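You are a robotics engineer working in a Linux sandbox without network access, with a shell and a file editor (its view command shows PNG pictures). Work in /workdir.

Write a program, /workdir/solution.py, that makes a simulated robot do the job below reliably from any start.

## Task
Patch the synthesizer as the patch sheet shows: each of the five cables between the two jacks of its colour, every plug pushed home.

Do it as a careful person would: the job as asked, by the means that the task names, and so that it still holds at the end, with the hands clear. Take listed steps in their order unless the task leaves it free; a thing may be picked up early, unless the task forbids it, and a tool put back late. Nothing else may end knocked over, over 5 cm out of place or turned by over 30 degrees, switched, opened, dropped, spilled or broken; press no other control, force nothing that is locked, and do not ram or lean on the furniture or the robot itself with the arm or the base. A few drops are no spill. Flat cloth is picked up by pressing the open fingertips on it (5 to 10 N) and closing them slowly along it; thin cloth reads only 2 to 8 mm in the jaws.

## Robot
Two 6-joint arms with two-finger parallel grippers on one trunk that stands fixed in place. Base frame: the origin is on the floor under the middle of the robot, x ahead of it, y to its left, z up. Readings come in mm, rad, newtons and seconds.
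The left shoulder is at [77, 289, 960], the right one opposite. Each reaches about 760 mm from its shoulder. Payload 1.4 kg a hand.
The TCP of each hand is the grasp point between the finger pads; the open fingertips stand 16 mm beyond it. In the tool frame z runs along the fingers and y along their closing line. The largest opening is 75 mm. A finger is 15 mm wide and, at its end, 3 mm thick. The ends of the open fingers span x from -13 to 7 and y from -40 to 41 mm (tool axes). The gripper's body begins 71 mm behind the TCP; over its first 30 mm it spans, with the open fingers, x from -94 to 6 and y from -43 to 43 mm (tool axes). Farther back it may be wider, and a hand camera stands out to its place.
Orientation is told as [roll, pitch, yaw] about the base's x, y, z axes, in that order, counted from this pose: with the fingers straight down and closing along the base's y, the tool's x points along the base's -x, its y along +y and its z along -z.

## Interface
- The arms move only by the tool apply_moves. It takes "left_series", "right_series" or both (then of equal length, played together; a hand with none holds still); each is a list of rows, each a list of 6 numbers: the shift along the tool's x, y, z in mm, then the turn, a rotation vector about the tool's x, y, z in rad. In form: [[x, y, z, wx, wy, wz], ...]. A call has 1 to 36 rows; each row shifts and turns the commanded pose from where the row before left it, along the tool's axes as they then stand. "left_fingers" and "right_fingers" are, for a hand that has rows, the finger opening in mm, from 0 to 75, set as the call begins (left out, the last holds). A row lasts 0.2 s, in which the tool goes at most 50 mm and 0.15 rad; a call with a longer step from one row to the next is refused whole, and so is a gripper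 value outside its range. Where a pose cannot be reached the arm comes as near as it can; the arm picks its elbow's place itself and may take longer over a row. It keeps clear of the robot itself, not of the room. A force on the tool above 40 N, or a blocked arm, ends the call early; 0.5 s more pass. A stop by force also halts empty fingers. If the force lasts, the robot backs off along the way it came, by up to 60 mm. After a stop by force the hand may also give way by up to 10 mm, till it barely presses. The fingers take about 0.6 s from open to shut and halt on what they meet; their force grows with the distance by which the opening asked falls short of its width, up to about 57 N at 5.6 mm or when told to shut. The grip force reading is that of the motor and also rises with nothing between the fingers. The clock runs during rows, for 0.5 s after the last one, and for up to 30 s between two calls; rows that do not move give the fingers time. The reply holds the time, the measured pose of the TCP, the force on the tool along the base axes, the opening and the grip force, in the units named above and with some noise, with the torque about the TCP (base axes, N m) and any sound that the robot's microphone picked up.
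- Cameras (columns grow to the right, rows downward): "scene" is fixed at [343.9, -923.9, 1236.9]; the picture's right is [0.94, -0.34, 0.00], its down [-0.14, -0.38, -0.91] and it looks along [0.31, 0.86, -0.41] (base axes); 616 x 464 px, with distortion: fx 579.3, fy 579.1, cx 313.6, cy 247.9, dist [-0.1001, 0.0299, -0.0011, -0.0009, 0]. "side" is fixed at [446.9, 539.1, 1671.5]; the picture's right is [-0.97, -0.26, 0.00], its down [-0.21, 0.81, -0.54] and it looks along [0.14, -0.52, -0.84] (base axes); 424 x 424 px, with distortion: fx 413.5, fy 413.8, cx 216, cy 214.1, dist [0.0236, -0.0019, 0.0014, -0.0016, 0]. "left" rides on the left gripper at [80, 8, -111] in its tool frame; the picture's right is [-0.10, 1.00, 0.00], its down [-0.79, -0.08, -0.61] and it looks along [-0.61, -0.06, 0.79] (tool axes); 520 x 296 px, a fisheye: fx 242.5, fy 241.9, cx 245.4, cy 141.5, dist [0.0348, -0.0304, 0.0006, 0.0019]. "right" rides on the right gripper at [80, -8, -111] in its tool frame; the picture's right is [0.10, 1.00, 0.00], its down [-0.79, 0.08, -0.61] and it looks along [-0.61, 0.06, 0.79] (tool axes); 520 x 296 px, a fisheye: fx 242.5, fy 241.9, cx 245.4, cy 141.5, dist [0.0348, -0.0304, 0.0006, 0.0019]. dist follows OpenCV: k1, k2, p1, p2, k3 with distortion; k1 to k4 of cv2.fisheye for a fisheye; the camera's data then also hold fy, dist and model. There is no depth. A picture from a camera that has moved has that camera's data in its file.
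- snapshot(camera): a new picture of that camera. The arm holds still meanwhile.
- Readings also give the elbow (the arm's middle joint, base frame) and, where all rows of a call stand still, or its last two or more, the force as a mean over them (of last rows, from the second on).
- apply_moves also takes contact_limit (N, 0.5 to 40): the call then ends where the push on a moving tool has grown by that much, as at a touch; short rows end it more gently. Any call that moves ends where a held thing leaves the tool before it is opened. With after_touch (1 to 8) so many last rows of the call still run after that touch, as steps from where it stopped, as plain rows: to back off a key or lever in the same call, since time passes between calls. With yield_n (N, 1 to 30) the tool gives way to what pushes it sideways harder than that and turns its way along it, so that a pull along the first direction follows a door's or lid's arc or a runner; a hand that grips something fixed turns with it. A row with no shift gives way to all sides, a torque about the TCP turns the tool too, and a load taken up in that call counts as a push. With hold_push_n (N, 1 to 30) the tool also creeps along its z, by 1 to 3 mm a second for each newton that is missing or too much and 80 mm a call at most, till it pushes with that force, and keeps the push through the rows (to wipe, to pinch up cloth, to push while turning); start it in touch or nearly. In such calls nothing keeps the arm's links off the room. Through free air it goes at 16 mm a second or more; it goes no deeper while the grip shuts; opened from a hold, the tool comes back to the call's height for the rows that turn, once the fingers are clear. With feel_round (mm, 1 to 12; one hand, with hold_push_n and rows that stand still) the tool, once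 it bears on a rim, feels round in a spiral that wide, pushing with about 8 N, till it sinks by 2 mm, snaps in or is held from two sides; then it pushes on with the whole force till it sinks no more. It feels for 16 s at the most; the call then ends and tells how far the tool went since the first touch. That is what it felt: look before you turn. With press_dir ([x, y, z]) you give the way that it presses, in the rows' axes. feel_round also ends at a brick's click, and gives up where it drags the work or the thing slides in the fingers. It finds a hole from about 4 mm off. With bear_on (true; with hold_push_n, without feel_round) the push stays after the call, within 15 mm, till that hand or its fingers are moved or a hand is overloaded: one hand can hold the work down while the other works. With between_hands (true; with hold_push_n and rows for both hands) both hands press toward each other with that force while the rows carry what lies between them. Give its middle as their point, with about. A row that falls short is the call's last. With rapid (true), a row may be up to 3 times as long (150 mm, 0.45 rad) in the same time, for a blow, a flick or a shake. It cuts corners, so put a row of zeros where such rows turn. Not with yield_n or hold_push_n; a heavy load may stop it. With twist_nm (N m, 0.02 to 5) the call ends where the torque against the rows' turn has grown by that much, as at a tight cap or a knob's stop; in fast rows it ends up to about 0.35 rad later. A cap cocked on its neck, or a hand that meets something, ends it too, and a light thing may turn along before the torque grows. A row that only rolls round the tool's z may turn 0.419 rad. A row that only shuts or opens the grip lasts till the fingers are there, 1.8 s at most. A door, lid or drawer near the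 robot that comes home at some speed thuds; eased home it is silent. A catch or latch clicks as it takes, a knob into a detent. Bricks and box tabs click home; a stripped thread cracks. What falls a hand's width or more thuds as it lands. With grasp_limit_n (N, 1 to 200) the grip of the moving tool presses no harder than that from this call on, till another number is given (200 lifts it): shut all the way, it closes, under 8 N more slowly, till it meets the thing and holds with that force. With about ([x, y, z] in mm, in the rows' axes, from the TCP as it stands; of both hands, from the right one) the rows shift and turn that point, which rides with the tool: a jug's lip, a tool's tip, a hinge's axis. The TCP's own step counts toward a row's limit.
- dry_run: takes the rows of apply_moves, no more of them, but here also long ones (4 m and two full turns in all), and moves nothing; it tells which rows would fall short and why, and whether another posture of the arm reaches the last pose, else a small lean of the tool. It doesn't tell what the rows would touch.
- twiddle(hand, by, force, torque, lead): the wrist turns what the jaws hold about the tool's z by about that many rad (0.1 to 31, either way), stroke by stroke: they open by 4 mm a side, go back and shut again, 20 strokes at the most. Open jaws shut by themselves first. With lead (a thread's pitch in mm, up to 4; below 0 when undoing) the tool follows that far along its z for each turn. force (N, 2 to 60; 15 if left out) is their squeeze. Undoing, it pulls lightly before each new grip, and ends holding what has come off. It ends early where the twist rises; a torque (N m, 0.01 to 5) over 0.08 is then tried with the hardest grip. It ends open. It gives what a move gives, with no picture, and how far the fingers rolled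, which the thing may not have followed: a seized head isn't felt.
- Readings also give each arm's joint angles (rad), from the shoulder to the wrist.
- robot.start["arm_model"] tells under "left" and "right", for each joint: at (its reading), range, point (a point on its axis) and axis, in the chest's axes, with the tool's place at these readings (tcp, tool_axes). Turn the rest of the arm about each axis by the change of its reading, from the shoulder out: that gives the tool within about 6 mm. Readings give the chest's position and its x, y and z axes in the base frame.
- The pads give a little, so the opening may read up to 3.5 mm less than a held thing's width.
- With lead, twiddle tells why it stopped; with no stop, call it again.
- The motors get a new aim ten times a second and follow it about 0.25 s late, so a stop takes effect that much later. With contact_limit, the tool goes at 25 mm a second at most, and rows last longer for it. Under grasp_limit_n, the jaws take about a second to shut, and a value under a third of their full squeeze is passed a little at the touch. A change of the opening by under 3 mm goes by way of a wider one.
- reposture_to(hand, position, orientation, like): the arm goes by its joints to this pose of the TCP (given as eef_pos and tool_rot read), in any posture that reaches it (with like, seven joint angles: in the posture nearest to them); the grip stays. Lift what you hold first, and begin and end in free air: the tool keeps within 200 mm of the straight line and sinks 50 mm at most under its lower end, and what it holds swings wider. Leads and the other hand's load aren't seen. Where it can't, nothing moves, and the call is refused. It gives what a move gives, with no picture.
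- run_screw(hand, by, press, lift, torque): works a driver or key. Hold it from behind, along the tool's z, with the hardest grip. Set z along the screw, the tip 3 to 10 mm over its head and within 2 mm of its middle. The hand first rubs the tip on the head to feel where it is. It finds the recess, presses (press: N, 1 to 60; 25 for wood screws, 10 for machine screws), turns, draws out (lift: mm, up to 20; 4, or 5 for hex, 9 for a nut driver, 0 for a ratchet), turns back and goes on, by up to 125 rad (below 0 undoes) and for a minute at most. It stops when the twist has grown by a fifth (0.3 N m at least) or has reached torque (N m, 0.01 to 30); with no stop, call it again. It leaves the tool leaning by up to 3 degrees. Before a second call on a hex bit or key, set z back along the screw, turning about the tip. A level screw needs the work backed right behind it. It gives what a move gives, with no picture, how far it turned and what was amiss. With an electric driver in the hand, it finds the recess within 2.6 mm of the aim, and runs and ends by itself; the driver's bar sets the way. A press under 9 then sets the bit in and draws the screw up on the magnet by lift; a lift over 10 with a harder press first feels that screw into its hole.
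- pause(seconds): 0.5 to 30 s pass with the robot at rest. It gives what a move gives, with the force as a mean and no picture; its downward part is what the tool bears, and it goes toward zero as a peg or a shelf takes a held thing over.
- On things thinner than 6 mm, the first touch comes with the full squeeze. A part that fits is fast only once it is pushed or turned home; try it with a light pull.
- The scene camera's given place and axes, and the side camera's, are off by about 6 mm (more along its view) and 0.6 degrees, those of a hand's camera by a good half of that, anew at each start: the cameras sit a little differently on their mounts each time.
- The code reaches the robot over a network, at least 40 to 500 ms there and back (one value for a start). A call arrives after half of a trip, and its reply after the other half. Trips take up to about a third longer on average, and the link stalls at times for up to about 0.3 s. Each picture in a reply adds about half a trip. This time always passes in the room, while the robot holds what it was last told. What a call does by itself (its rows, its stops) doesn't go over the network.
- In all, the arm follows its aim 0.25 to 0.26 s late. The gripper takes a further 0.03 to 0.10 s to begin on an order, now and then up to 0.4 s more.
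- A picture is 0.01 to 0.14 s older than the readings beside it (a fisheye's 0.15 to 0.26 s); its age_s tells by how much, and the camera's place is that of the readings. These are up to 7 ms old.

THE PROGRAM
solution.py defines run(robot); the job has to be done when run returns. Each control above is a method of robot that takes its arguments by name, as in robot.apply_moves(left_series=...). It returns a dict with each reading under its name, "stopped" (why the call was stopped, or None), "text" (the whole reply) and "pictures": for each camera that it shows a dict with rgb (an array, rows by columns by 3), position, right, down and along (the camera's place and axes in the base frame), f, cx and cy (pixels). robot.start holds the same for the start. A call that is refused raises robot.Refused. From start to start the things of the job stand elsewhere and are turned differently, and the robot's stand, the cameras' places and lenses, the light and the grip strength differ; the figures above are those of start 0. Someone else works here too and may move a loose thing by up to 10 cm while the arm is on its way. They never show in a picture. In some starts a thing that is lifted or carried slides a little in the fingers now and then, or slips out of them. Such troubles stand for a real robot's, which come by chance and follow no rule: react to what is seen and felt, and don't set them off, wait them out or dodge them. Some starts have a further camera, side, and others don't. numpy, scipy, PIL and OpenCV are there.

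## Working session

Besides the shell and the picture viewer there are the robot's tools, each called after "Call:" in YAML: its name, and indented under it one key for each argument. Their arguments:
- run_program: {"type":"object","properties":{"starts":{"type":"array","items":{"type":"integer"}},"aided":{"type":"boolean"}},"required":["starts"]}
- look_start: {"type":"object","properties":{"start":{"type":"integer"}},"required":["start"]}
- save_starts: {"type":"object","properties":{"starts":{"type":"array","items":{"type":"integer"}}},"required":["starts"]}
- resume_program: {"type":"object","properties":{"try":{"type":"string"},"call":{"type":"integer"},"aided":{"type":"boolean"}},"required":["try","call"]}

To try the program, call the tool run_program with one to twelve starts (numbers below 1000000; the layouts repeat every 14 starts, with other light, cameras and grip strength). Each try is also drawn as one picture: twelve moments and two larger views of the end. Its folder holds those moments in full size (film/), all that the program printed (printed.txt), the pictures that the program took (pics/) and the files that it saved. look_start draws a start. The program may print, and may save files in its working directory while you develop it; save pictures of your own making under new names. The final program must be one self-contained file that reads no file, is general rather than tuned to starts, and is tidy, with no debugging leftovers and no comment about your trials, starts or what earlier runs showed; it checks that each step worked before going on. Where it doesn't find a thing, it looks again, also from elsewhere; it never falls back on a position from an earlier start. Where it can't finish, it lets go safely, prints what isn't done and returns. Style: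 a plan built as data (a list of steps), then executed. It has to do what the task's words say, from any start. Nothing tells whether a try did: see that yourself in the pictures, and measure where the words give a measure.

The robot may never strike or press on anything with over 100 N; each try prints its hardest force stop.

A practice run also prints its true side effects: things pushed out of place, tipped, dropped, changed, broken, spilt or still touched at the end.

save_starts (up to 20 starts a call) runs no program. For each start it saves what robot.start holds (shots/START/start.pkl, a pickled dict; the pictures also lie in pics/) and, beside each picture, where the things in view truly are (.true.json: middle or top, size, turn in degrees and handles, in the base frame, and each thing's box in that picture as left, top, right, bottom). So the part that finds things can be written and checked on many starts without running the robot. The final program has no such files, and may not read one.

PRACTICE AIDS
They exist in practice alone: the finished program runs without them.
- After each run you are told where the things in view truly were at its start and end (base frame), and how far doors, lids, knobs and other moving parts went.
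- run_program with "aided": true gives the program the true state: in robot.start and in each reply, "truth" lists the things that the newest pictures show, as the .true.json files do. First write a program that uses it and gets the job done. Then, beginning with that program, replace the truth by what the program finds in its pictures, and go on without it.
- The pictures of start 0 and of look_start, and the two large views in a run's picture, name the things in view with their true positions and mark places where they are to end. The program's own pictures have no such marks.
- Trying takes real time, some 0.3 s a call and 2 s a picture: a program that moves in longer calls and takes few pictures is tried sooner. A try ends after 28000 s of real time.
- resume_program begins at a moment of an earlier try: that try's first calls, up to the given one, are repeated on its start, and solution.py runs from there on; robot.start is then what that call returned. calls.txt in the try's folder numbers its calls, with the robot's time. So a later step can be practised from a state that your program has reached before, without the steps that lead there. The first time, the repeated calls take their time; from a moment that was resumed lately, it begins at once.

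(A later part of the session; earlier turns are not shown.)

```bash
cd /workdir && sed -n 1,470p src/g_work.py
```

```text
# ---------------------------------------------------------------- the work

# Places round the synthesizer to look at for loose plugs (table frame).
ZONES = np.array([[-30, 280, -45], [-30, -280, -45], [175, -20, -45], [0, 0, 10], [-105, 0, -45],
                  [130, 260, -45], [130, -260, -45], [-30, 480, -45], [-30, -480, -45]])
# Where a sheet that stands behind the mat has its drawing.
SHEET = np.array([[400 + z / 2, y, z] for y in range(-240, 241, 60) for z in (20, 100, 180)])
HANGING = 470.  # how high a plug is lifted for its whole cable to hang
SURE_BITE = 2.3  # how far past a plug's axis the fingertips should reach
GENTLE_GRIP = 10  # newtons, for closing the jaws on the ground
UNSEEN, MISSING = 3., 99.  # what a plug's distance from home is taken to be if it cannot be seen, and if it is gone
# How a held plug may differ from what is expected: shifts along its axes, then its axis toward its x and y.
HOLD_SPREAD = np.array([3, 2.5, 5, .15, .03])
AIM = np.array([-.7, .5, 0])  # where the pin is set down: from the jack's middle away from the hand, and toward the other arm
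SLANTS = rad([0, -2, 2, -4, 4, -6, 6])  # how far from upright a plug may be put in
RUBS = (3.3, 5., 6.5)  # the circles in which it is then rubbed round

Way = namedtuple("Way", "cost grasp relay lay", defaults=[None] * 3)


def differs(eyes, spot, views):
    """From 0 to 1, how much a look from these eyes adds to the earlier looks at the spot."""
    angles = [np.arccos(np.clip(unit(eyes - spot) @ unit(view.pose.p - spot), -1, 1)) for view in views]
    return np.min([np.ones(len(eyes))] + [(angle / rad(45)) ** 2 for angle in angles], 0)


class Patcher(Planner):
    """Finds, takes and seats plugs."""

    def __init__(self, robot):
        super().__init__(robot)
        self.patch, self.order = {}, []  # the two jacks of each colour, and the order of the colours
        self.behind = set()  # the cables that are still to be brought out from behind the synthesizer
        self.lying = {colour: [] for colour in COLOURS}  # where loose plugs were last seen
        self.staged = {colour: [] for colour in COLOURS}  # where each cable's next plug has been laid so far
        self.failed = {colour: [] for colour in COLOURS}  # the grasps that have failed since each cable was last taken
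        self.strewn = {}  # points along each cable that has not been touched yet
        self.home, self.doubted = set(), Counter()  # the jacks whose plugs are home, and how often that was doubted
        self.suspects = set()  # the jacks whose plugs had been home, and may have come out
        self.checked = False  # whether all plugs have been looked at since the last was touched
        self.held, self.spread = None, None  # the held plug's pose in the tool frame, and how unsure that is
        self.setbacks, self.moves = Counter(), Counter()  # for each colour: failed steps, and times it was laid anew
        self.strained = False  # whether the last push took more force than a plug needs
        self.dragged = False  # whether the last thing done to a whole cable was to drag it

    # -- finding

    def look_at(self, spot, views):
        """Add a picture of a spot on the table to these views, from a new direction."""
        earlier = [view for view in views if self.in_sight(view, spot[None])[0] and norm(view.pose.p - spot) < FARTHEST_LOOK]

        def worth(eyes, jacks):
            steepness = np.minimum(unit(eyes - spot)[:, 2] / .7, 1) ** 2
            return differs(eyes, spot, earlier) * steepness * (1 + np.minimum(jacks, 6) / 8) / np.maximum(norm(eyes - spot), 230)

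        view = self.view_from_best(self.arms.values(), spot, worth)
        if view:
            views.append(view)

    def sheet_views(self):
        """Pictures in which the patch sheet may show: from the fixed cameras, then from the hands."""
        for arm in self.arms.values():
            self.park(arm)
        yield from map(self.picture, self.fixed)
        for y, arm in itertools.product((0, 100, -100, 200, -200), self.arms.values()):
            poses = [self.panel @ Pose([x, y, z], tool_axes(rad(yaw), rad(tilt))) for x, z, yaw, tilt in itertools.product(
                (40, -40, -120), (130, 200), range(-60, 61, 10), (45, 60, 75))]
            poses = [pose for pose in poses if self.can_take(arm, pose, 12, 10, .1) and min(self.clearance(arm, pose, 12)) > 40]
            poses.sort(key=lambda pose: -in_open_view(arm.lens, arm.lens.project(self.table @ SHEET, pose @ arm.camera), 8).sum())
            self.park(self.other(arm))
            path = poses and self.route(arm, poses[0], 12)
            if path:
                arm.play(path, rest=2)
                yield self.picture(arm.hand)

    def read_sheet(self, views):
        """The two jacks of each colour."""
        patch = next(filter(None, map(read_drawing, itertools.chain(views, self.sheet_views()))), None)
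        if patch is None:
            raise Trouble("the patch sheet cannot be read")
        return patch

    def survey(self):
        views = []
        for spot in self.table @ ZONES[[0, 2, 1]]:
            for _ in range(2):
                self.look_at(spot, views)
        for colour in COLOURS:
            self.lying[colour] = self.loose_plugs(views, colour)
            self.strewn[colour] = self.cable_on_mat(views, colour, 1)[0]
            check_lying(self, colour, self.lying[colour])  # DEV
        for colour in COLOURS:
            if not self.lying[colour]:
                with contextlib.suppress(Trouble):
                    self.locate(colour)
        return views

    def locate(self, colour):
        """Look for a colour's loose plugs: where they were last seen, then all round. Gives the pictures."""
        spots, views = list(self.table @ ZONES), []
        if self.lying[colour]:
            last = np.mean([plug.middle for plug in self.lying[colour]], 0)
            spots = [last] + sorted(spots, key=lambda spot: norm(spot - last))
        for spot in spots:
            for _ in range(2):
                self.look_at(spot, views)
            plugs = self.loose_plugs(views[-6:], colour)
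            if plugs and (plugs[-1].evidence < 1.25 or len(plugs) == 1 and self.anchor(colour) is None):
                self.look_at(plugs[-1].middle, views)
                plugs = self.loose_plugs(views[-6:], colour)
            plugs = [plug for plug in plugs if plug.evidence > 1.1]
            check_lying(self, colour, plugs)  # DEV
            if plugs:
                self.lying[colour] = plugs
                return views[-6:]
        raise Trouble(f"no loose {colour} plug is in sight")

    def trace(self, colour, views):
        """Points along a loose cable, its direction at each, and about how far each is from its middle."""
        ends = [plug.middle for plug in self.lying[colour]]
        for least in (1, 2):
            points, tangents = self.cable_on_mat(views, colour, least)
            from_ends = cdist(points, ends).min(1)
            if least == 1 and len(points):
                for _ in range(2):
                    self.look_at(points[from_ends.argmax()], views)
        log("trace", len(points), len(points) and (from_ends.max(), self.panel.inv() @ points[from_ends.argmax()]))  # DEV
        return points, tangents, max(from_ends.max(initial=0), 150) - from_ends

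    def anchor(self, colour):
        """Where a plug of this colour is seated, or None."""
        return next((self.panel @ jack_place(jack) for jack in self.seated if self.seated[jack] == colour), None)

    def litter(self, colours):
        """Points on the loose plugs and cables of these colours."""
        points = [plug.at(s) for colour in colours for plug in self.lying[colour] for s in range(0, 200, 30)]
        return np.reshape(points + [point for colour in colours for point in self.strewn.get(colour, ())], (-1, 3))

    def stages_for(self, colour, jack, plug):
        """The places to lay this plug on its way to the jack."""
        own = [other.at(s) for other in self.lying[colour] for s in (0, 30) if norm(other.middle - plug.middle) > 45]
        others = np.vstack([self.litter(set(COLOURS) - {colour}), *own, *self.staged[colour]])
        return self.stages(plug, self.panel @ jack_place(jack), others, self.anchor(colour))

    def lanes_for(self, colour, panel_too=False):
        """The places to lay out the cable of this colour."""
        goal = self.panel @ np.mean([jack_place(jack) for jack in self.patch[colour]], 0)
        later = self.order[self.order.index(colour) + 1:]
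        return self.lanes(goal, self.litter(set(COLOURS) - {colour}), self.litter(later), panel_too)

    # -- taking and laying down

    def refit(self, grasp, colour):
        """The grasp, corrected by a look from the hand that hovers over the plug."""
        before = grasp.plug
        view = self.picture(grasp.arm.hand)
        view.doubt, view.spread = .3, 0

        sight = unit(before.middle - view.pose.p)
        known = UP if grasp.height < 1.5 and sight[2] < -.45 else 1.5 * sight  # one picture tells nothing of distance

        def prior(plug):
            shift = plug.middle - before.middle
            return np.r_[shift / 3, shift @ known, (plug.back - before.back) / [.15, .15, .05]]

        windows = [self.loose_window(view, colour, before.middle)]
        plug = fit_plug(windows, before, prior)
        evidence = plug_evidence(windows, plug)
        log(f"refit by {plug.middle - before.middle} turn {np.degrees(wrap(azimuth(plug.back) - azimuth(before.back))):.0f} evidence {evidence:.2f} {windows[0].agreement(plug)}")  # DEV
        if evidence < -.4:
            raise Trouble("the plug is no longer where it was seen")
        refitted = grasp.again(plug)
        fits = evidence > .3 and self.can_take(grasp.arm, refitted.tool, grasp.opening, 0, 0) and refitted.hover()
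        return refitted if fits and not self.snagged(refitted) else grasp

    def set_down(self, touch, force):
        """Bring the hand from its hover to a touch. Gives the shift that the command needs there."""
        arm, hover = touch.arm, touch.hover()
        near = touch.tool.nudged(.2 * hover.minus(touch.tool))
        arm.line(near, step=10, rest=2)
        trim = .7 * (near.p - arm.pose.p) * [1, 1, 0]
        if arm.joints(touch.tool.shifted(trim - 2 * UP), 0, 0) is None:
            trim = np.zeros(3)
        target = touch.tool.shifted(trim)
        if touch.height < 1.5:
            target = arm.pressing(target.shifted(-2 * UP), [0, 0, 16], force)
        with contextlib.suppress(Trouble):
            arm.line(target, step=4, rest=2)
            high = (arm.pose.p - touch.tool.p)[2]
            if high > 3 and arm.force[2] < 4:
                arm.line(target.shifted(-min(high, 6) * UP), step=3, rest=2)
        log("set down off by", arm.pose.minus(touch.tool) * [1, 1, 1, 57, 57, 57])  # DEV
        return trim

    def take(self, grasp, colour):
        """Pick a plug up."""
        arm, plug = grasp.arm, grasp.plug
        self.failed[colour].append(grasp)
        self.park(self.other(arm))
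        self.travel(arm, grasp.hover(), fingers=grasp.opening)
        grasp = self.refit(grasp, colour)
        self.set_down(grasp, 3)
        self.holder, self.trail = arm, [grasp.hover()]
        self.held, self.spread = grasp.held, HOLD_SPREAD * (1 + grasp.deeper / 13)
        arm.grip(0, GENTLE_GRIP)
        if not 7 < arm.opening < 14:
            opening = arm.opening
            self.let_go(arm, grasp.opening, grasp.hover())
            raise Trouble(f"the plug's body is not in the jaws (they read {opening:.1f} mm)")
        self.lying[colour] = [other for other in self.lying[colour] if other is not plug] or [plug]
        self.strewn.pop(colour, None)
        arm.line(grasp.hover(), step=15, rest=2, grasp_limit_n=FULL_GRIP)
        check_hand(self, arm, colour, grasp.held)  # DEV
        self.check_grip()
        self.failed[colour] = []

    def check_grip(self):
        if not 7 < self.holder.opening < 14:
            raise Trouble("the plug has slipped")

    def let_go(self, arm, opening, backoff):
        opening = min(max(opening, arm.opening + 6), 75)
        try:
            arm.grip(opening)
        except Trouble:
            arm.grip(opening)
        self.holder = self.held = None
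        arm.line(backoff, step=12)

    def carry(self, colour, place, target):
        """Take the held plug to a pose over a place; over the top of the standing cables if its own has to span the panel."""
        arm, anchor = self.holder, self.anchor(colour)
        self.park(self.other(arm))
        if anchor is not None and self.ground(place) > self.mat and norm(anchor - place) > 2 * PITCH < norm(target.p - arm.pose.p):
            for pose in (arm.pose, target):
                way = (pose.p - anchor) * [1, 1, 0]
                high = Pose(anchor + way * min(1, 190 / norm(way)) + 215 * UP, pose.R)
                self.travel(arm, self.raised(arm, high, 0, 12), load=self.held.p)
                film(self)  # DEV
        self.travel(arm, target, load=self.held.p)
        self.check_grip()

    def lay(self, lay, colour):
        """Lay the held plug down."""
        self.carry(colour, lay.point, lay.hover())
        self.set_down(lay, 1)
        self.let_go(lay.arm, NARROW, lay.hover())
        self.lying[colour] = [lay.plug]
        film(self)  # DEV

    def take_pin(self, helper, pinch, back):
        """Close the other hand on the pin of the held plug, drawing back along it while the jaws meet the body."""
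        for step in (-3.5, 0, 3.5, 7):
            helper.approach(pinch.shifted(-step * back), -pinch.R[:, 2], 1.5)
            helper.grip(0)
            log("PIN", step, helper.opening)  # DEV
            if helper.opening < 6:
                break
            helper.grip(AJAR)
        if not .7 < helper.opening < 6:
            raise Trouble("the other hand does not get hold of the pin")

    def take_back(self, arm, plug, relay):
        """Close the hand on a plug that the other has by its pin; wider and deeper if the plug has swung aside."""
        for deeper in (0, 5, 10):
            tool = relay.held.inv() @ Pose([0, 0, deeper])
            if deeper:
                arm.grip(NARROW)
                arm.line(plug @ tool @ Pose([0, 0, -25]), step=10)
                arm.grip(next((wide for wide in (52, 40, 30) if not hands_clash(arm.hand, tool, wide, relay.helper, 3)), NARROW))
            arm.approach(plug @ tool, -plug.R[:, 0], 1.5)
            film(self, self.holder)  # DEV
            arm.grip(0)
            if 7 < arm.opening < 14:
                self.holder, self.trail = arm, [arm.aim]
                self.held, self.spread = relay.held.shifted([0, 0, -deeper / 2]), HOLD_SPREAD * (1 + deeper / 10)
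                return

    def change_hold(self, relay, colour):
        """Take a new hold of the plug in the air, while the other hand has its pin."""
        arm, helper, hold = self.holder, self.other(self.holder), relay.helper
        self.carry(colour, relay.plug.p, relay.plug @ self.held.inv())
        plug = arm.pose @ self.held
        self.travel(helper, plug @ hold @ STAND_OFF, fingers=AJAR)
        try:
            self.take_pin(helper, plug @ hold, plug.R[:, 2])
            film(self, helper); check_hand(self, arm, colour, self.held)  # DEV
            tools, self.holder = swing(self.held, relay.held), helper
            arm.grip(NARROW)
            plug = Pose(helper.pose @ hold.inv().p, helper.pose.R @ hold.R.T)
            arm.follow([plug @ tool for tool in tools[1:-1]], 10)
            self.take_back(arm, plug, relay)
        finally:
            idle = self.other(self.holder)
            idle.grip(NARROW)
            idle.line(idle.pose @ STAND_OFF, step=12)
        check_hand(self, arm, colour, self.held)  # DEV
        self.check_grip()

    def bring_along(self, haul, colour):
        """Lift the held plug till its cable hangs, and lay the cable out, its other plug first."""
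        arm = self.holder
        self.travel(arm, self.raised(arm, arm.pose, self.mat + HANGING - arm.pose.p[2], 12))
        film(self)  # DEV
        self.travel(arm, haul.path[0])
        self.check_grip()
        self.lying[colour] = [haul.other]
        arm.line(haul.path[1], step=15, rest=8)
        film(self)  # DEV
        arm.follow(haul.path[2:], 15)
        self.trail = [arm.aim]
        film(self)  # DEV
        self.lay(haul.lay, colour)
        self.lying[colour].append(haul.other)

    def holds_cable(self, arm, colour):
        """Whether the jaws feel a cable, or the hand's camera sees it right at the fingertips."""
        if arm.opening > .6:
            return True
        view = self.picture(arm.hand)
        spots = arm.pose @ np.array(list(itertools.product(range(-4, 9, 2), range(-6, 7, 2), range(14, 24, 2))))
        log("holds", view.sample(view.colour(colour), view.project(spots)).mean())  # DEV
        return view.sample(view.colour(colour), view.project(spots)).mean() > .1

    def lay_by_the_middle(self, pinch, lane, colour):
        """Lift a loose cable by its middle and lay it out where its plugs are easy to take."""
        arm, (plugs, path) = pinch.arm, lane
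        self.park(self.other(arm))
        self.travel(arm, pinch.hover(), fingers=pinch.opening)
        self.set_down(pinch, 6)
        film(self, arm)  # DEV
        arm.grip(0)
        self.holder, self.trail = arm, [pinch.hover()]
        self.strewn.pop(colour, None)
        arm.line(pinch.hover(), step=10, rest=2)
        for pose in (pinch.tool, path[0]):
            self.travel(arm, self.raised(arm, pose, HANGING_LEG + 100 + self.mat - pose.p[2], 0))
            film(self)  # DEV
            if not self.holds_cable(arm, colour):
                self.holder = None
                raise Trouble("the cable does not hang from the fingertips")
        self.lying[colour] = plugs
        arm.line(path[0], step=15, rest=12)
        film(self)  # DEV
        arm.follow(path[1:], 15, rest=2)
        film(self)  # DEV
        self.let_go(arm, WIDE, Touch(self, arm, path[-1], WIDE).hover())
        arm.line(self.raised(arm, arm.aim, 60, WIDE), step=15)
        film(self)  # DEV

    def drag(self, path):
        """Slide the shut fingertips over the mat, and a cable with them."""
        arm = path[0].arm
        self.park(self.other(arm))
        self.travel(arm, path[0].hover(), fingers=0)
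        trim = self.set_down(path[0], 2)
        film(self, arm)  # DEV
        arm.play([arm.pressing(touch.tool.shifted(trim - 2 * UP), [0, 0, 16], 2) for touch in path[1:]], rest=2)
        film(self, arm)  # DEV
        arm.line(path[-1].hover(), step=8)

    def move_by_cable(self, colour, seating, views, panel_too):
        """Lay a loose cable out by its middle, or else draw it nearer. Tells whether either could be done."""
        points, tangents, off_middle = self.trace(colour, views)
        others = self.litter(set(COLOURS) - {colour})
        pinch, drag = self.choose_pinch(points, tangents, off_middle, others), None
        lane = pinch and self.choose_lane(pinch, seating, self.lanes_for(colour, panel_too))
        if not pinch or pinch.cost > 2.4 - self.setbacks[colour] / 5 and not self.dragged:
            drag = self.choose_drag(points, off_middle, others)
        self.dragged = bool(drag)
        if drag:
            self.drag(drag)
        elif lane:
            self.lay_by_the_middle(pinch, lane, colour)
            self.moves[colour] += 1
            self.failed[colour] = []
        return bool(drag or lane)

    def lay_out(self, colour, seating, views, panel_too=False):
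        """Take a step toward laying a loose cable out where its plugs are easy to take. Tells whether there was one."""
        ways = []
        for plug, hand in itertools.product(self.lying[colour], HANDS):
            grasp = self.choose_grasp(plug, {}, self.clutter(views, plug), self.failed[colour], [hand])
            haul = grasp and self.choose_haul(grasp.arm, grasp.held, seating, self.lanes_for(colour, panel_too))
            ways += [(grasp, haul)] if haul else []
        grasp, haul = min(ways, key=lambda way: way[0].cost + way[1].cost / 2, default=(None, None))
        sure = haul and grasp.bite > SURE_BITE and self.setbacks[colour] % 3 < 2 and len(self.failed[colour]) < 3
        if not sure and self.move_by_cable(colour, seating, views, panel_too):
            return True
        if haul:
            self.take(grasp, colour)
            self.bring_along(haul, colour)
            self.moves[colour] += 1
        return bool(haul)

    def bring_out(self, colour, jack):
        """One try at getting a cable out from behind the synthesizer; the bare panel may serve to pass it from hand to hand.

        Tells whether it lies beside the synthesizer, or has to wait for room there.
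        """
        seating = self.seating_costs(jack)
        if any(self.choose_haul(arm, in_hand(rad(100)), seating, self.lanes_for(colour)) for arm in self.arms.values()):
            views = self.locate(colour)
            if any(map(self.hemmed_in, self.lying[colour])):
                if not self.lay_out(colour, seating, views, all(self.ground(plug.middle) <= self.mat for plug in self.lying[colour])):
                    raise Trouble(f"no hand gets at the {colour} cable")
                return False
        self.behind.remove(colour)
        return True

    def way_from(self, grasp, colour, jack, seating):
        """The best way from this grasp to the jack: straight, by a new hold in the air, or by laying the plug down."""
        cost, place = grasp.cost + 5 * (grasp.bite < SURE_BITE), self.panel @ jack_place(jack)
        if grasp.direct:
            return Way(cost, grasp)
        more, relay = self.choose_relay(grasp.arm, grasp.held, seating, grasp.point, place, self.anchor(colour))
        if relay and self.setbacks[colour] % 4 < 3:
            return Way(cost + more - 2, grasp, relay=relay)
        more, lay = self.choose_lay(grasp.arm, grasp.lean, seating, self.stages_for(colour, jack, grasp.plug))
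        return Way(cost + more + 3, grasp, lay=lay)

    def fetch(self, colour, jack):
        """Take a plug so that it can go into the jack, or else make that easier. Tells whether a plug is held."""
        seating, place, loose = self.seating_costs(jack), self.panel @ jack_place(jack), self.anchor(colour) is None
        try:
            views = self.locate(colour)
        except Trouble:
            if loose:
                raise
            self.unplug(colour, seating)
            return False
        for plug, own in itertools.product(self.lying[colour], self.patch[colour]):
            if plug.back[2] > .8 and norm(self.panel.inv() @ plug.tip - jack_place(own) - ENTERED * UP) < 10:
                self.seated[own] = colour
                return False
        failed = self.failed[colour]
        grasps = filter(None, [self.choose_grasp(plug, seating, self.clutter(views, plug), failed) for plug in self.lying[colour]])
        way = min((self.way_from(grasp, colour, jack, seating) for grasp in grasps), default=Way(np.inf),
                  key=lambda way: way.cost + norm(way.grasp.point - place) / 15)
        hopeless = way.cost == np.inf or len(failed) > 3 or way.cost > 28 and len(failed) > 0
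        awkward = hopeless or way.cost > 28 or way.grasp.bite < SURE_BITE or any(map(self.lies_behind, self.lying[colour]))
        if loose and awkward and (self.moves[colour] < 3 or hopeless) and self.lay_out(colour, seating, views):
            return False
        if not loose and (hopeless and self.setbacks[colour] > 1 or way.lay and len(self.staged[colour]) > 3):
            self.unplug(colour, seating)
            return False
        if way.cost == np.inf:
            raise Blocked(f"no hand gets at a {colour} plug")
        self.take(way.grasp, colour)
        if way.relay:
            self.change_hold(way.relay, colour)
        elif way.lay:
            self.staged[colour].append(way.lay.plug.middle)
            self.lay(way.lay, colour)
        return not way.lay

    # -- seating

    def watch(self, arm, spot, views):
        """A picture of a spot just over the panel from this arm, as much from the side as the others allow."""
        def worth(eyes, jacks):
            way = unit(eyes - spot)
            value = differs(eyes, spot, views) * np.minimum(jacks, 8) * (jacks > 4) * norm(way[:, :2]) ** 2
            if self.holder:
                value *= .3 + abs(way @ self.holder.pose.R[:, 1])
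            return value * np.clip((way[:, 2] - .15) / .2, 0, 1) / norm(eyes - spot)

        return self.view_from_best([arm], spot, worth)
```

```bash
cd /workdir && sed -n 470,900p src/g_work.py
```

```text
        return self.view_from_best([arm], spot, worth)

    def fit_hold(self, colour, view, outlines, spread):
        """Fit the held plug to a new picture and to earlier outlines. Gives the outlines that show it."""
        self.check_grip()
        if view is None or view.doubt > 1.5 or behind_cables(view, colour, self.holder.pose @ self.held):
            log("no view", view and view.doubt)  # DEV
            return outlines
        tried = outlines + [Outline(view, colour, self.holder.pose, self.held)]
        held, shown = fit_upright(tried, squared(self.held), FINGERS_FROM + 6, spread)
        axis = held.R[:, 2]  # DEV
        log(f"hold {held.p} was {self.held.p} lean {np.degrees(np.arctan2(-axis[0], -axis[2])):.1f} side {np.degrees(axis[1]):.1f} {shown} from {self.panel.inv() @ view.pose.p}")  # DEV
        if not shown[-1] or abs(held.p[1]) > 5.5:
            return outlines
        self.held = held
        check_hand(self, self.holder, colour, held, False)  # DEV
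        return list(itertools.compress(tried, shown))

    def measure_hold(self, colour, shunned):
        """Find how the plug sits in the hand, from two looks of the other that differ from the shunned. Gives the outlines.

        The plug is lifted over the cables if it does not show at first.
        """
        arm, views, outlines = self.holder, list(shunned), []
        for look in range(5):
            if look == 2 and self.can_take(arm, arm.aim.shifted(40 * UP), 12):
                arm.line(arm.aim.shifted(40 * UP), step=10, rest=3)
                views = [outline.view for outline in outlines]
            view = self.watch(self.other(arm), arm.pose @ self.held @ [0, 0, PIN + 2], views)
            views += [view] if view else []
            outlines = self.fit_hold(colour, view, outlines, self.spread)
            if len(outlines) > 1:
                break
        if not outlines:
            raise Trouble("the plug does not show in the hand")
        return outlines

    def touching(self, tool, height):
        """The command for the held pin to stand so far over the panel; or, below 0, to press on it or sink into a jack."""
        return self.holder.pressing(tool.shifted(height * UP), self.held.p, max(-height / 2.5, 0))

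    def sweep(self, mouth, cable, turn):
        """Slide the pin over the panel to push a cable off the jack, each way in turn. Tells whether there was room."""
        arm, middle = self.holder, cable[norm(cable) < norm(cable).min() + 3].mean(0)
        across = heading(azimuth(np.linalg.eigh(np.cov(cable.T))[1][:, 2]) + np.pi / 2)
        across, tool = across * np.copysign(1, across @ middle) * (-1) ** (turn // 2), mouth @ self.held.inv()
        for way, side in itertools.product((across, -across), (5 * (-1) ** turn, -5 * (-1) ** turn)):
            track = [tool.shifted(side * np.cross(UP, way) + s * way) for s in np.linspace(middle @ way - 9, 22, 12)]
            if all(self.can_take(arm, pose, 12) and min(self.clearance(arm, pose, 12)) > 2 for pose in track):
                log("SWEEP", way @ self.panel.R, side, middle @ self.panel.R, len(cable))  # DEV
                trim = arm.approach(track[0].shifted(7 * UP), UP, 1.5)
                arm.play([self.touching(track[0].shifted(trim), height) for height in (4, 1, -2)]
                         + [self.touching(pose.shifted(trim), -2) for pose in track], rest=2)
                log("swept to", (arm.pose @ self.held.p - mouth.p) @ self.panel.R, arm.force); film(self, self.other(arm))  # DEV
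                arm.line(track[-1].shifted(20 * UP), step=6)
                return True
        return False

    def line_up(self, colour, mouth, outlines):
        """Bring the pin just over the jack, as the other hand's camera sees it.

        Gives the shift that the command needs, or None if the plug turns in the fingers meanwhile.
        """
        arm, watcher, trim, lean = self.holder, self.other(self.holder), 0., lean_of(self.held)
        for _ in range(3):
            trim = arm.approach(mouth.shifted(5 * UP) @ self.held.inv(), UP, .6, trim)
            before, spot = self.held, arm.pose @ self.held @ [0, 0, PIN + 2]
            if self.sees_past_holder(watcher, watcher.pose @ watcher.camera, spot):
                view = self.look(watcher)
            else:
                log("hidden")  # DEV
                view = self.watch(watcher, spot, [outline.view for outline in outlines[:-1]])
            self.fit_hold(colour, view, outlines[:-1], HOLD_SPREAD / 2)
            if abs(lean_of(self.held) - lean) > rad(7):
                return None
            if norm(((arm.pose @ self.held.p) - (arm.pose @ before.p))[:2]) < .6:
                break
        return trim

    def enter(self, mouth, trim):
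        """Let the pin down into the jack, lightly, and rub it round if it stands on the rim. Tells whether it is in."""
        arm, tool = self.holder, (mouth @ self.held.inv()).shifted(trim)
        ways = [[self.touching(tool, height) for height in (3, 1, -1, -3, -5)]]
        ways += [[self.touching(tool.shifted(radius * heading(turn)), -5) for turn in rad(range(0, 390, 24))] for radius in RUBS]
        depths = []
        for way in ways:
            arm.play(way + [self.touching(tool, -7)], rest=3)
            log("enter tip", arm.pose @ self.held.p - mouth.p, arm.force)  # DEV
            depths.append((mouth.p - arm.pose @ self.held.p)[2])
            if depths[-1] > max([4.8] + [depth + 1.2 for depth in depths[:-1]][:1]) and arm.force[2] < 8:
                return True
        return False

    def push(self, mouth, most):
        """Push the entered plug straight down, harder and harder, till it snaps or up to this force."""
        arm, held, before = self.holder, self.held, self.ear.snaps
        entered = arm.pose @ held.p

        def at(height):
            return Pose([*entered[:2], mouth.p[2] + height], mouth.R) @ held.inv()

        for force in range(5, most + 1, 3):
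            depth = max((arm.pose @ held.p - mouth.p)[2] - 1.5, HOME - 3)
            arm.line(arm.pressing(at(depth), held.p, force), rest=3)
            log("push", force, "tip", arm.pose @ held.p - mouth.p, arm.force, self.ear.snaps - before)  # DEV
            self.strained = arm.force[2] > 16
            if self.ear.snaps > before or norm(arm.force) > force + 10:
                break
        arm.line(at(max((arm.pose @ held.p - mouth.p)[2], HOME)), rest=2)

    def close_on(self, arm, plug, held):
        """Shut the open hand on a plug that stands in a jack; once more and deeper if the jaws miss it."""
        for deeper in (0, 6):
            self.held = held @ Pose([-deeper, 0, 0])
            tool = plug @ self.held.inv()
            if deeper:
                arm.grip(NARROW + 4)
                arm.line(tool @ Pose([0, 0, -10 - deeper]), step=6)
            arm.line(tool, step=4, rest=2)
            arm.line(tool.shifted(.7 * (tool.p - arm.pose.p)), rest=2)
            arm.grip(0)
            log("regrip", deeper, arm.pose @ self.held.p - plug.p, arm.opening)  # DEV
            if arm.opening > 7:
                break
        self.check_grip()

    def grip_anew(self, mouth):
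        """Take a fresh hold of the plug in the jack, as steep as the arm allows. Gives the upright mouth."""
        arm, tip = self.holder, self.holder.pose @ self.held.p
        upright = Pose(mouth.p, rot([0, 0, azimuth(mouth.R[:, 0])]))
        plug = Pose([*tip[:2], max(tip[2], mouth.p[2] + ENTERED - 2)], upright.R)
        bite, aside = round(np.clip(bite_of(self.held), PLUG_RADIUS, 12), 1), [0, self.held.p[1], 0]
        for held in (in_hand(rad(lean), bite).shifted(aside) for lean in (65, 70, 75, 80)):
            if all(self.can_take(arm, plug.shifted(h * UP) @ held.inv(), NARROW, 5, .08) for h in (0, HOME - ENTERED)):
                arm.line(arm.pose, rest=2)
                arm.grip(16)
                self.close_on(arm, plug, held)
                return upright
        return mouth

    def push_home(self, mouth):
        """Push the entered plug till it snaps, with a fresh hold where it jams or the hand lacks room, and let go."""
        before = self.ear.snaps
        with contextlib.suppress(Trouble):
            self.park(self.other(self.holder))
        tips, rest = self.clearance(self.holder, mouth.shifted(HOME * UP) @ self.held.inv(), NARROW)
        self.push(mouth, 17 if tips > 2 and rest > 7 else 5)
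        for most in (17, 17, 20):
            if self.ear.snaps == before:
                mouth = self.grip_anew(mouth)
                self.push(mouth, most)
        self.withdraw()

    def withdraw(self):
        """Let go of a plug that stands in a jack."""
        arm = self.holder
        self.let_go(arm, NARROW, self.raised(arm, arm.pose @ Pose([0, 0, -22]), 6, NARROW))
        with contextlib.suppress(Trouble):
            arm.line(self.raised(arm, arm.pose @ Pose([0, 0, -15]), 55, NARROW), step=20)

    def mend_hold(self, colour, jack):
        """Take a better hold of a plug that does not go into its jack. Tells whether there was one."""
        arm, place = self.holder, self.panel @ jack_place(jack)
        _, relay = self.choose_relay(arm, self.held, self.seating_costs(jack), arm.pose.p, place, self.anchor(colour))
        if relay:
            self.change_hold(relay, colour)
        return bool(relay)

    def drape_anew(self, colour, over, turn):
        """Lift the held plug high and bring it down from before or behind this pose, so that its cable falls differently."""
        arm, anchor = self.holder, self.anchor(colour)
        middle = over.p if anchor is None else (over.p + anchor) / 2
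        self.park(self.other(arm))
        log("DRAPE", turn)  # DEV
        for place, height in ((middle, 250), (over.p + 90 * (-1) ** turn * self.panel.R[:, 0], 110)):
            with contextlib.suppress(Trouble):
                self.travel(arm, self.raised(arm, Pose([*place[:2], over.p[2]], over.R), height, 12), load=self.held.p)

    def insert(self, colour, jack):
        """Carry the held plug to its jack, clear that of cables, and push the plug in."""
        arm, views, shunned, sweeps, misses, mends = self.holder, [], [], 0, 0, 0

        def too_flat(seat):
            return mends < 2 and lean_of(self.held) > rad(77) and (seat.cost > 2.6 or misses)

        for _ in range(12):
            seat = self.seat_for(arm, self.held, jack, slants=SLANTS, shunned=shunned)
            if seat is None or misses == 3 or too_flat(seat):
                if self.mend_hold(colour, jack):
                    misses, mends = 0, mends + 1
                    continue
                if seat is None or misses == 3:
                    raise Trouble("the plug sits too badly in the hand")
                mends = 2
            log("mouth turn", np.degrees(seat.turn), seat.cost)  # DEV
            over = seat.mouth.shifted(16 * UP) @ self.held.inv()
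            if norm(over.p - arm.pose.p) > 35 or norm(over.minus(arm.pose)[3:]) > .3:
                self.carry(colour, seat.mouth.p, over.shifted(24 * UP))
            arm.line(over, step=8, rest=3)
            outlines = self.measure_hold(colour, views[-misses:][:1] if misses else [])
            views = [outline.view for outline in outlines]
            seat = self.seat_for(arm, self.held, jack, seat.turn + rad([0, -7.5, 7.5]), SLANTS)
            if seat is None or too_flat(seat) or norm((seat.mouth.p - arm.pose @ self.held.p)[:2]) > 20:
                continue
            cable = self.cable_at(jack, views)
            if sweeps < 6 and (norm(cable) < PLUG_RADIUS + 1).sum() > 4:
                sweeps += 1
                if sweeps % 3 == 2 or not self.sweep(seat.mouth, cable, sweeps // 2):
                    shunned.append(seat.turn)
                    self.drape_anew(colour, over, len(shunned) + self.setbacks[colour])
                continue
            mouth = seat.mouth.shifted(seat.mouth.R @ (AIM * [1, 1 if arm.hand == "right" else -1, 0]))
            trim = self.line_up(colour, mouth, outlines)
            if trim is not None and self.enter(mouth, trim):
                self.seated[jack] = colour
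                self.push_home(mouth)
                return
            arm.line(arm.pose.shifted(12 * UP), step=6)
            misses += 1
        raise Trouble("the pin does not find the jack")

    def gap_at(self, views, jack, colour):
        """How far the plug in a jack stands from home, and the evidence that there is one."""
        place, fits = self.panel @ jack_place(jack), []

        def prior(plug):
            return np.r_[(plug.tip - place)[:2] / .4, (plug.tip[2] - place[2] - HOME) / 8, plug.back[:2] / .05]

        windows = [Window(view, colour, self.panel, place + 18 * UP) for view in views]
        for gap in (0, 6):
            plug = fit_plug(windows, Plug(place + (HOME + MIDDLE + gap) * UP, UP), prior)
            fits.append((plug_evidence(windows, plug), plug.tip[2] - place[2] - HOME))
        evidence, gap = max(fits)
        log(f"gap {jack} {gap:.1f} evidence {evidence:.2f} of {len(views)}")  # DEV
        check_seat(self, jack, colour)  # DEV
        return gap, evidence

    def inspect(self, jack, views):
        """How far the plug in a jack stands from home; one that seems to stand out is looked at again. Adds to the views."""
        spot, gap = self.panel @ jack_place(jack) + 8 * UP, UNSEEN
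        arms = sorted(self.arms.values(), key=lambda arm: norm(spot - SHOULDER[arm.hand]))
        for arm in [arms[0], *arms, arms[1], None]:
            if len(views) > 1:
                fitted, evidence = self.gap_at(views, jack, self.seated[jack])
                gap = fitted if evidence > .7 else MISSING if evidence < -1.5 else UNSEEN
                if gap < 2.6 or gap != UNSEEN and abs(evidence) > 2:
                    break
            view = arm and self.watch(arm, spot, views)
            views += [view] if view else []
        return gap

    def take_seated(self, jack, gap):
        """Take hold of a plug that stands in its jack, so far from home. Gives the pose at the jack's mouth."""
        colour = self.seated.pop(jack)
        seating = self.seating_costs(jack)
        hand, lean = min(seating, key=seating.get, default=(None, None))
        seat = hand and self.seat_for(self.arms[hand], in_hand(rad(lean)), jack)
        self.seated[jack] = colour
        if seat is None:
            raise Blocked("no hand gets at the seated plug")
        arm, held = self.arms[hand], in_hand(rad(lean))
        plug = seat.mouth.shifted((HOME + gap) * UP)
        tool = plug @ held.inv()
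        self.park(self.other(arm))
        self.travel(arm, self.raised(arm, tool @ Pose([0, 0, -30]), 40, NARROW), fingers=NARROW + 2)
        arm.line(tool @ Pose([0, 0, -14]), step=15)
        self.holder, self.trail = arm, [tool.shifted(50 * UP)]
        self.close_on(arm, plug, held)
        return seat.mouth

    def pull_out(self, jack):
        """Draw the held plug out of its jack, harder and harder."""
        arm, tool = self.holder, self.holder.pose
        for force in range(6, 31, 4):
            if arm.pose.p[2] < tool.p[2] + 11:
                arm.line(arm.pressing(tool.shifted(10 * UP), self.held.p, -force), rest=2)
                log("pull", force, arm.pose.p - tool.p, arm.force, arm.opening)  # DEV
        if arm.pose.p[2] < tool.p[2] + 11 or not 7 < arm.opening < 14:
            arm.line(tool, rest=2)
            self.withdraw()
            raise Blocked("the plug does not come out of its jack")
        self.note_empty(jack)
        self.spread = HOLD_SPREAD
        arm.line(self.raised(arm, tool, 50, 12), step=10)

    def seat_again(self, colour, jack):
        """Push home a plug that stands in its jack; every other time, take it out and put it in anew."""
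        gap = self.inspect(jack, [])
        if gap == MISSING:
            self.note_empty(jack)
            self.lying[colour] = [Plug(self.panel @ jack_place(jack), UP)]
            raise Trouble("the plug does not stand in its jack")
        mouth = self.take_seated(jack, np.clip(gap, 1, 10))
        if self.doubted[jack] + (jack not in self.suspects) in (2, 4):
            self.pull_out(jack)
            self.insert(colour, jack)
        else:
            self.push_home(mouth)

    def unplug(self, colour, seating):
        """Pull the seated plug of a cable whose other plug cannot be had, and lay the whole cable out anew."""
        jack = next(jack for jack in self.seated if self.seated[jack] == colour)
        self.staged[colour], self.failed[colour] = [], []
        self.take_seated(jack, 0)
        haul = self.choose_haul(self.holder, self.held, seating, self.lanes_for(colour))
        if not haul:
            self.withdraw()
            raise Blocked(f"the {colour} cable cannot be laid out anew")
        self.pull_out(jack)
        self.bring_along(haul, colour)

    def plug_in(self, colour, jack):
        """One try at getting a plug of this colour home in this jack. Tells whether it is; else the cable may lie better."""
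        self.checked, before = False, self.ear.snaps
        if jack in self.seated:
            self.seat_again(colour, jack)
        elif self.fetch(colour, jack):
            self.insert(colour, jack)
        else:
            return False
        snapped = self.ear.snaps > before or self.ear.home > len(self.home)
        if self.strained or not snapped:
            gap, weary = self.inspect(jack, []), self.doubted[jack] > 4
            if not (gap < (4 if weary else 2.6) or gap == UNSEEN) or not (snapped or weary or jack in self.suspects):
                self.doubted[jack] += 1
                raise Trouble("the plug does not go home")
            self.ear.home += weary and not snapped
        self.note_home(jack)
        return True

    def note_home(self, jack):
        colour = self.seated[jack]
        self.home.add(jack)
        self.staged[colour] = []
        if self.home.issuperset(self.patch[colour]):
            self.lying[colour] = []

    def note_empty(self, jack):
        del self.seated[jack]
        self.home.discard(jack)
        self.suspects.discard(jack)

    def review(self, closely=False):
        """Take those plugs as no longer home that were heard to pop or are seen to stand out. Tells whether all is well."""
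        popped, views = len(self.home) - self.ear.home, []
        gaps = {jack: self.inspect(jack, views) for jack in sorted(self.home) if popped > 0 or closely}
        ranked = sorted(gaps, key=lambda jack: 2 * self.doubted[jack] - gaps[jack])
        loose = [jack for i, jack in enumerate(ranked) if i < popped or 4 < gaps[jack] < MISSING and self.doubted[jack] < 2]
        if gaps: log("POPPED" if loose else "REVIEWED", loose, gaps)  # DEV
        self.home.difference_update(loose)
        self.suspects.update(loose)
        self.doubted.update(loose)
        return not loose

    def check_all(self, *_):
        """Look at every plug that should be home, and clear the hands. Tells whether all are."""
        self.checked = True
        well = self.review(closely=True)
        self.free_hands()
        return well

    # -- when something has gone wrong

    def put_back(self, colour, jack):
        """Lay the held plug down for another try; with its whole cable, if that is loose."""
        arm, seating, pose = self.holder, self.seating_costs(jack), self.holder.pose @ self.held
        haul = self.anchor(colour) is None and self.choose_haul(arm, self.held, seating, self.lanes_for(colour))
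        if haul:
            self.bring_along(haul, colour)
            return
        stages = self.stages_for(colour, jack, Plug(pose @ [0, 0, MIDDLE], pose.R[:, 2]))
        _, lay = self.choose_lay(arm, lean_of(self.held), seating, stages)
        if lay:
            self.lay(lay, colour)

    def bring_over_mat(self, colour):
        """Take what the hand holds to the nearest place over the mat, if it is near the edge of the table."""
        arm, anchor = self.holder, self.anchor(colour)
        if arm.opening < .4 or (self.table.inv() @ arm.pose.p)[0] > MAT[0, 0] + 20:
            return
        self.park(self.other(arm))
        places = self.table @ np.array(list(itertools.product((-30, 20, 70), (-300, -240, 240, 300), [40])))
        for place in sorted(places, key=lambda place: norm(place - arm.pose.p)):
            outward = azimuth(place - SHOULDER[arm.hand])
            for axes in (rot((outward - azimuth(arm.pose.p - SHOULDER[arm.hand])) * UP) @ arm.pose.R, tool_axes(outward, .3)):
                if (anchor is None or norm(place - anchor) < 300) and self.free_in_air(arm, Pose(place, axes)):
                    self.travel(arm, Pose(place, axes))
                    return

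    def recover(self, colour, jack, snagged):
        """After a step has failed: take a held plug back the way it came and lay it down, and clear the hands."""
        arm = self.holder
        if arm and self.held and 7 < arm.opening < 14 and jack not in self.seated:
            with contextlib.suppress(Trouble):
                self.park(self.other(arm))
                reached = np.argmin([norm(pose.p - arm.pose.p) for pose in self.trail])
                arm.follow(self.trail[reached::-1], 15)
                if not snagged:
                    self.put_back(colour, jack)
        if self.holder and self.held and jack not in self.seated:
            with contextlib.suppress(Trouble):
                self.bring_over_mat(colour)
            self.lying[colour] = [Plug([*arm.pose.p[:2], self.ground(arm.pose.p)], UP)]
        if jack in self.seated and self.ear.home > len(self.home) and not self.doubted[jack]:
            self.note_home(jack)
        self.free_hands()

    def lowered(self, arm):
        """The pose straight below the hand from which a thing that it lets go has no way to fall."""
        pose = arm.pose
        for lower in (arm.pose.shifted(-depth * UP) for depth in range(10, 500, 10)):
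            if (not self.can_take(arm, lower, WIDE) or min(self.clearance(arm, lower, WIDE)) < 15
                    or lower.p[2] < self.ground(lower.p) + 40):
                break
            pose = lower
        return pose

    def free_hands(self):
        arm = self.holder
        if arm:
            with contextlib.suppress(Trouble):
                arm.line(self.lowered(arm) if arm.opening > .4 else arm.pose, step=15)
            with contextlib.suppress(Trouble):
                self.let_go(arm, WIDE, self.raised(arm, arm.pose @ Pose([0, 0, -20]), 20, WIDE))
            self.holder = self.held = None
        for arm in 2 * list(self.arms.values()):
            with contextlib.suppress(Trouble):
                self.park(arm)
```

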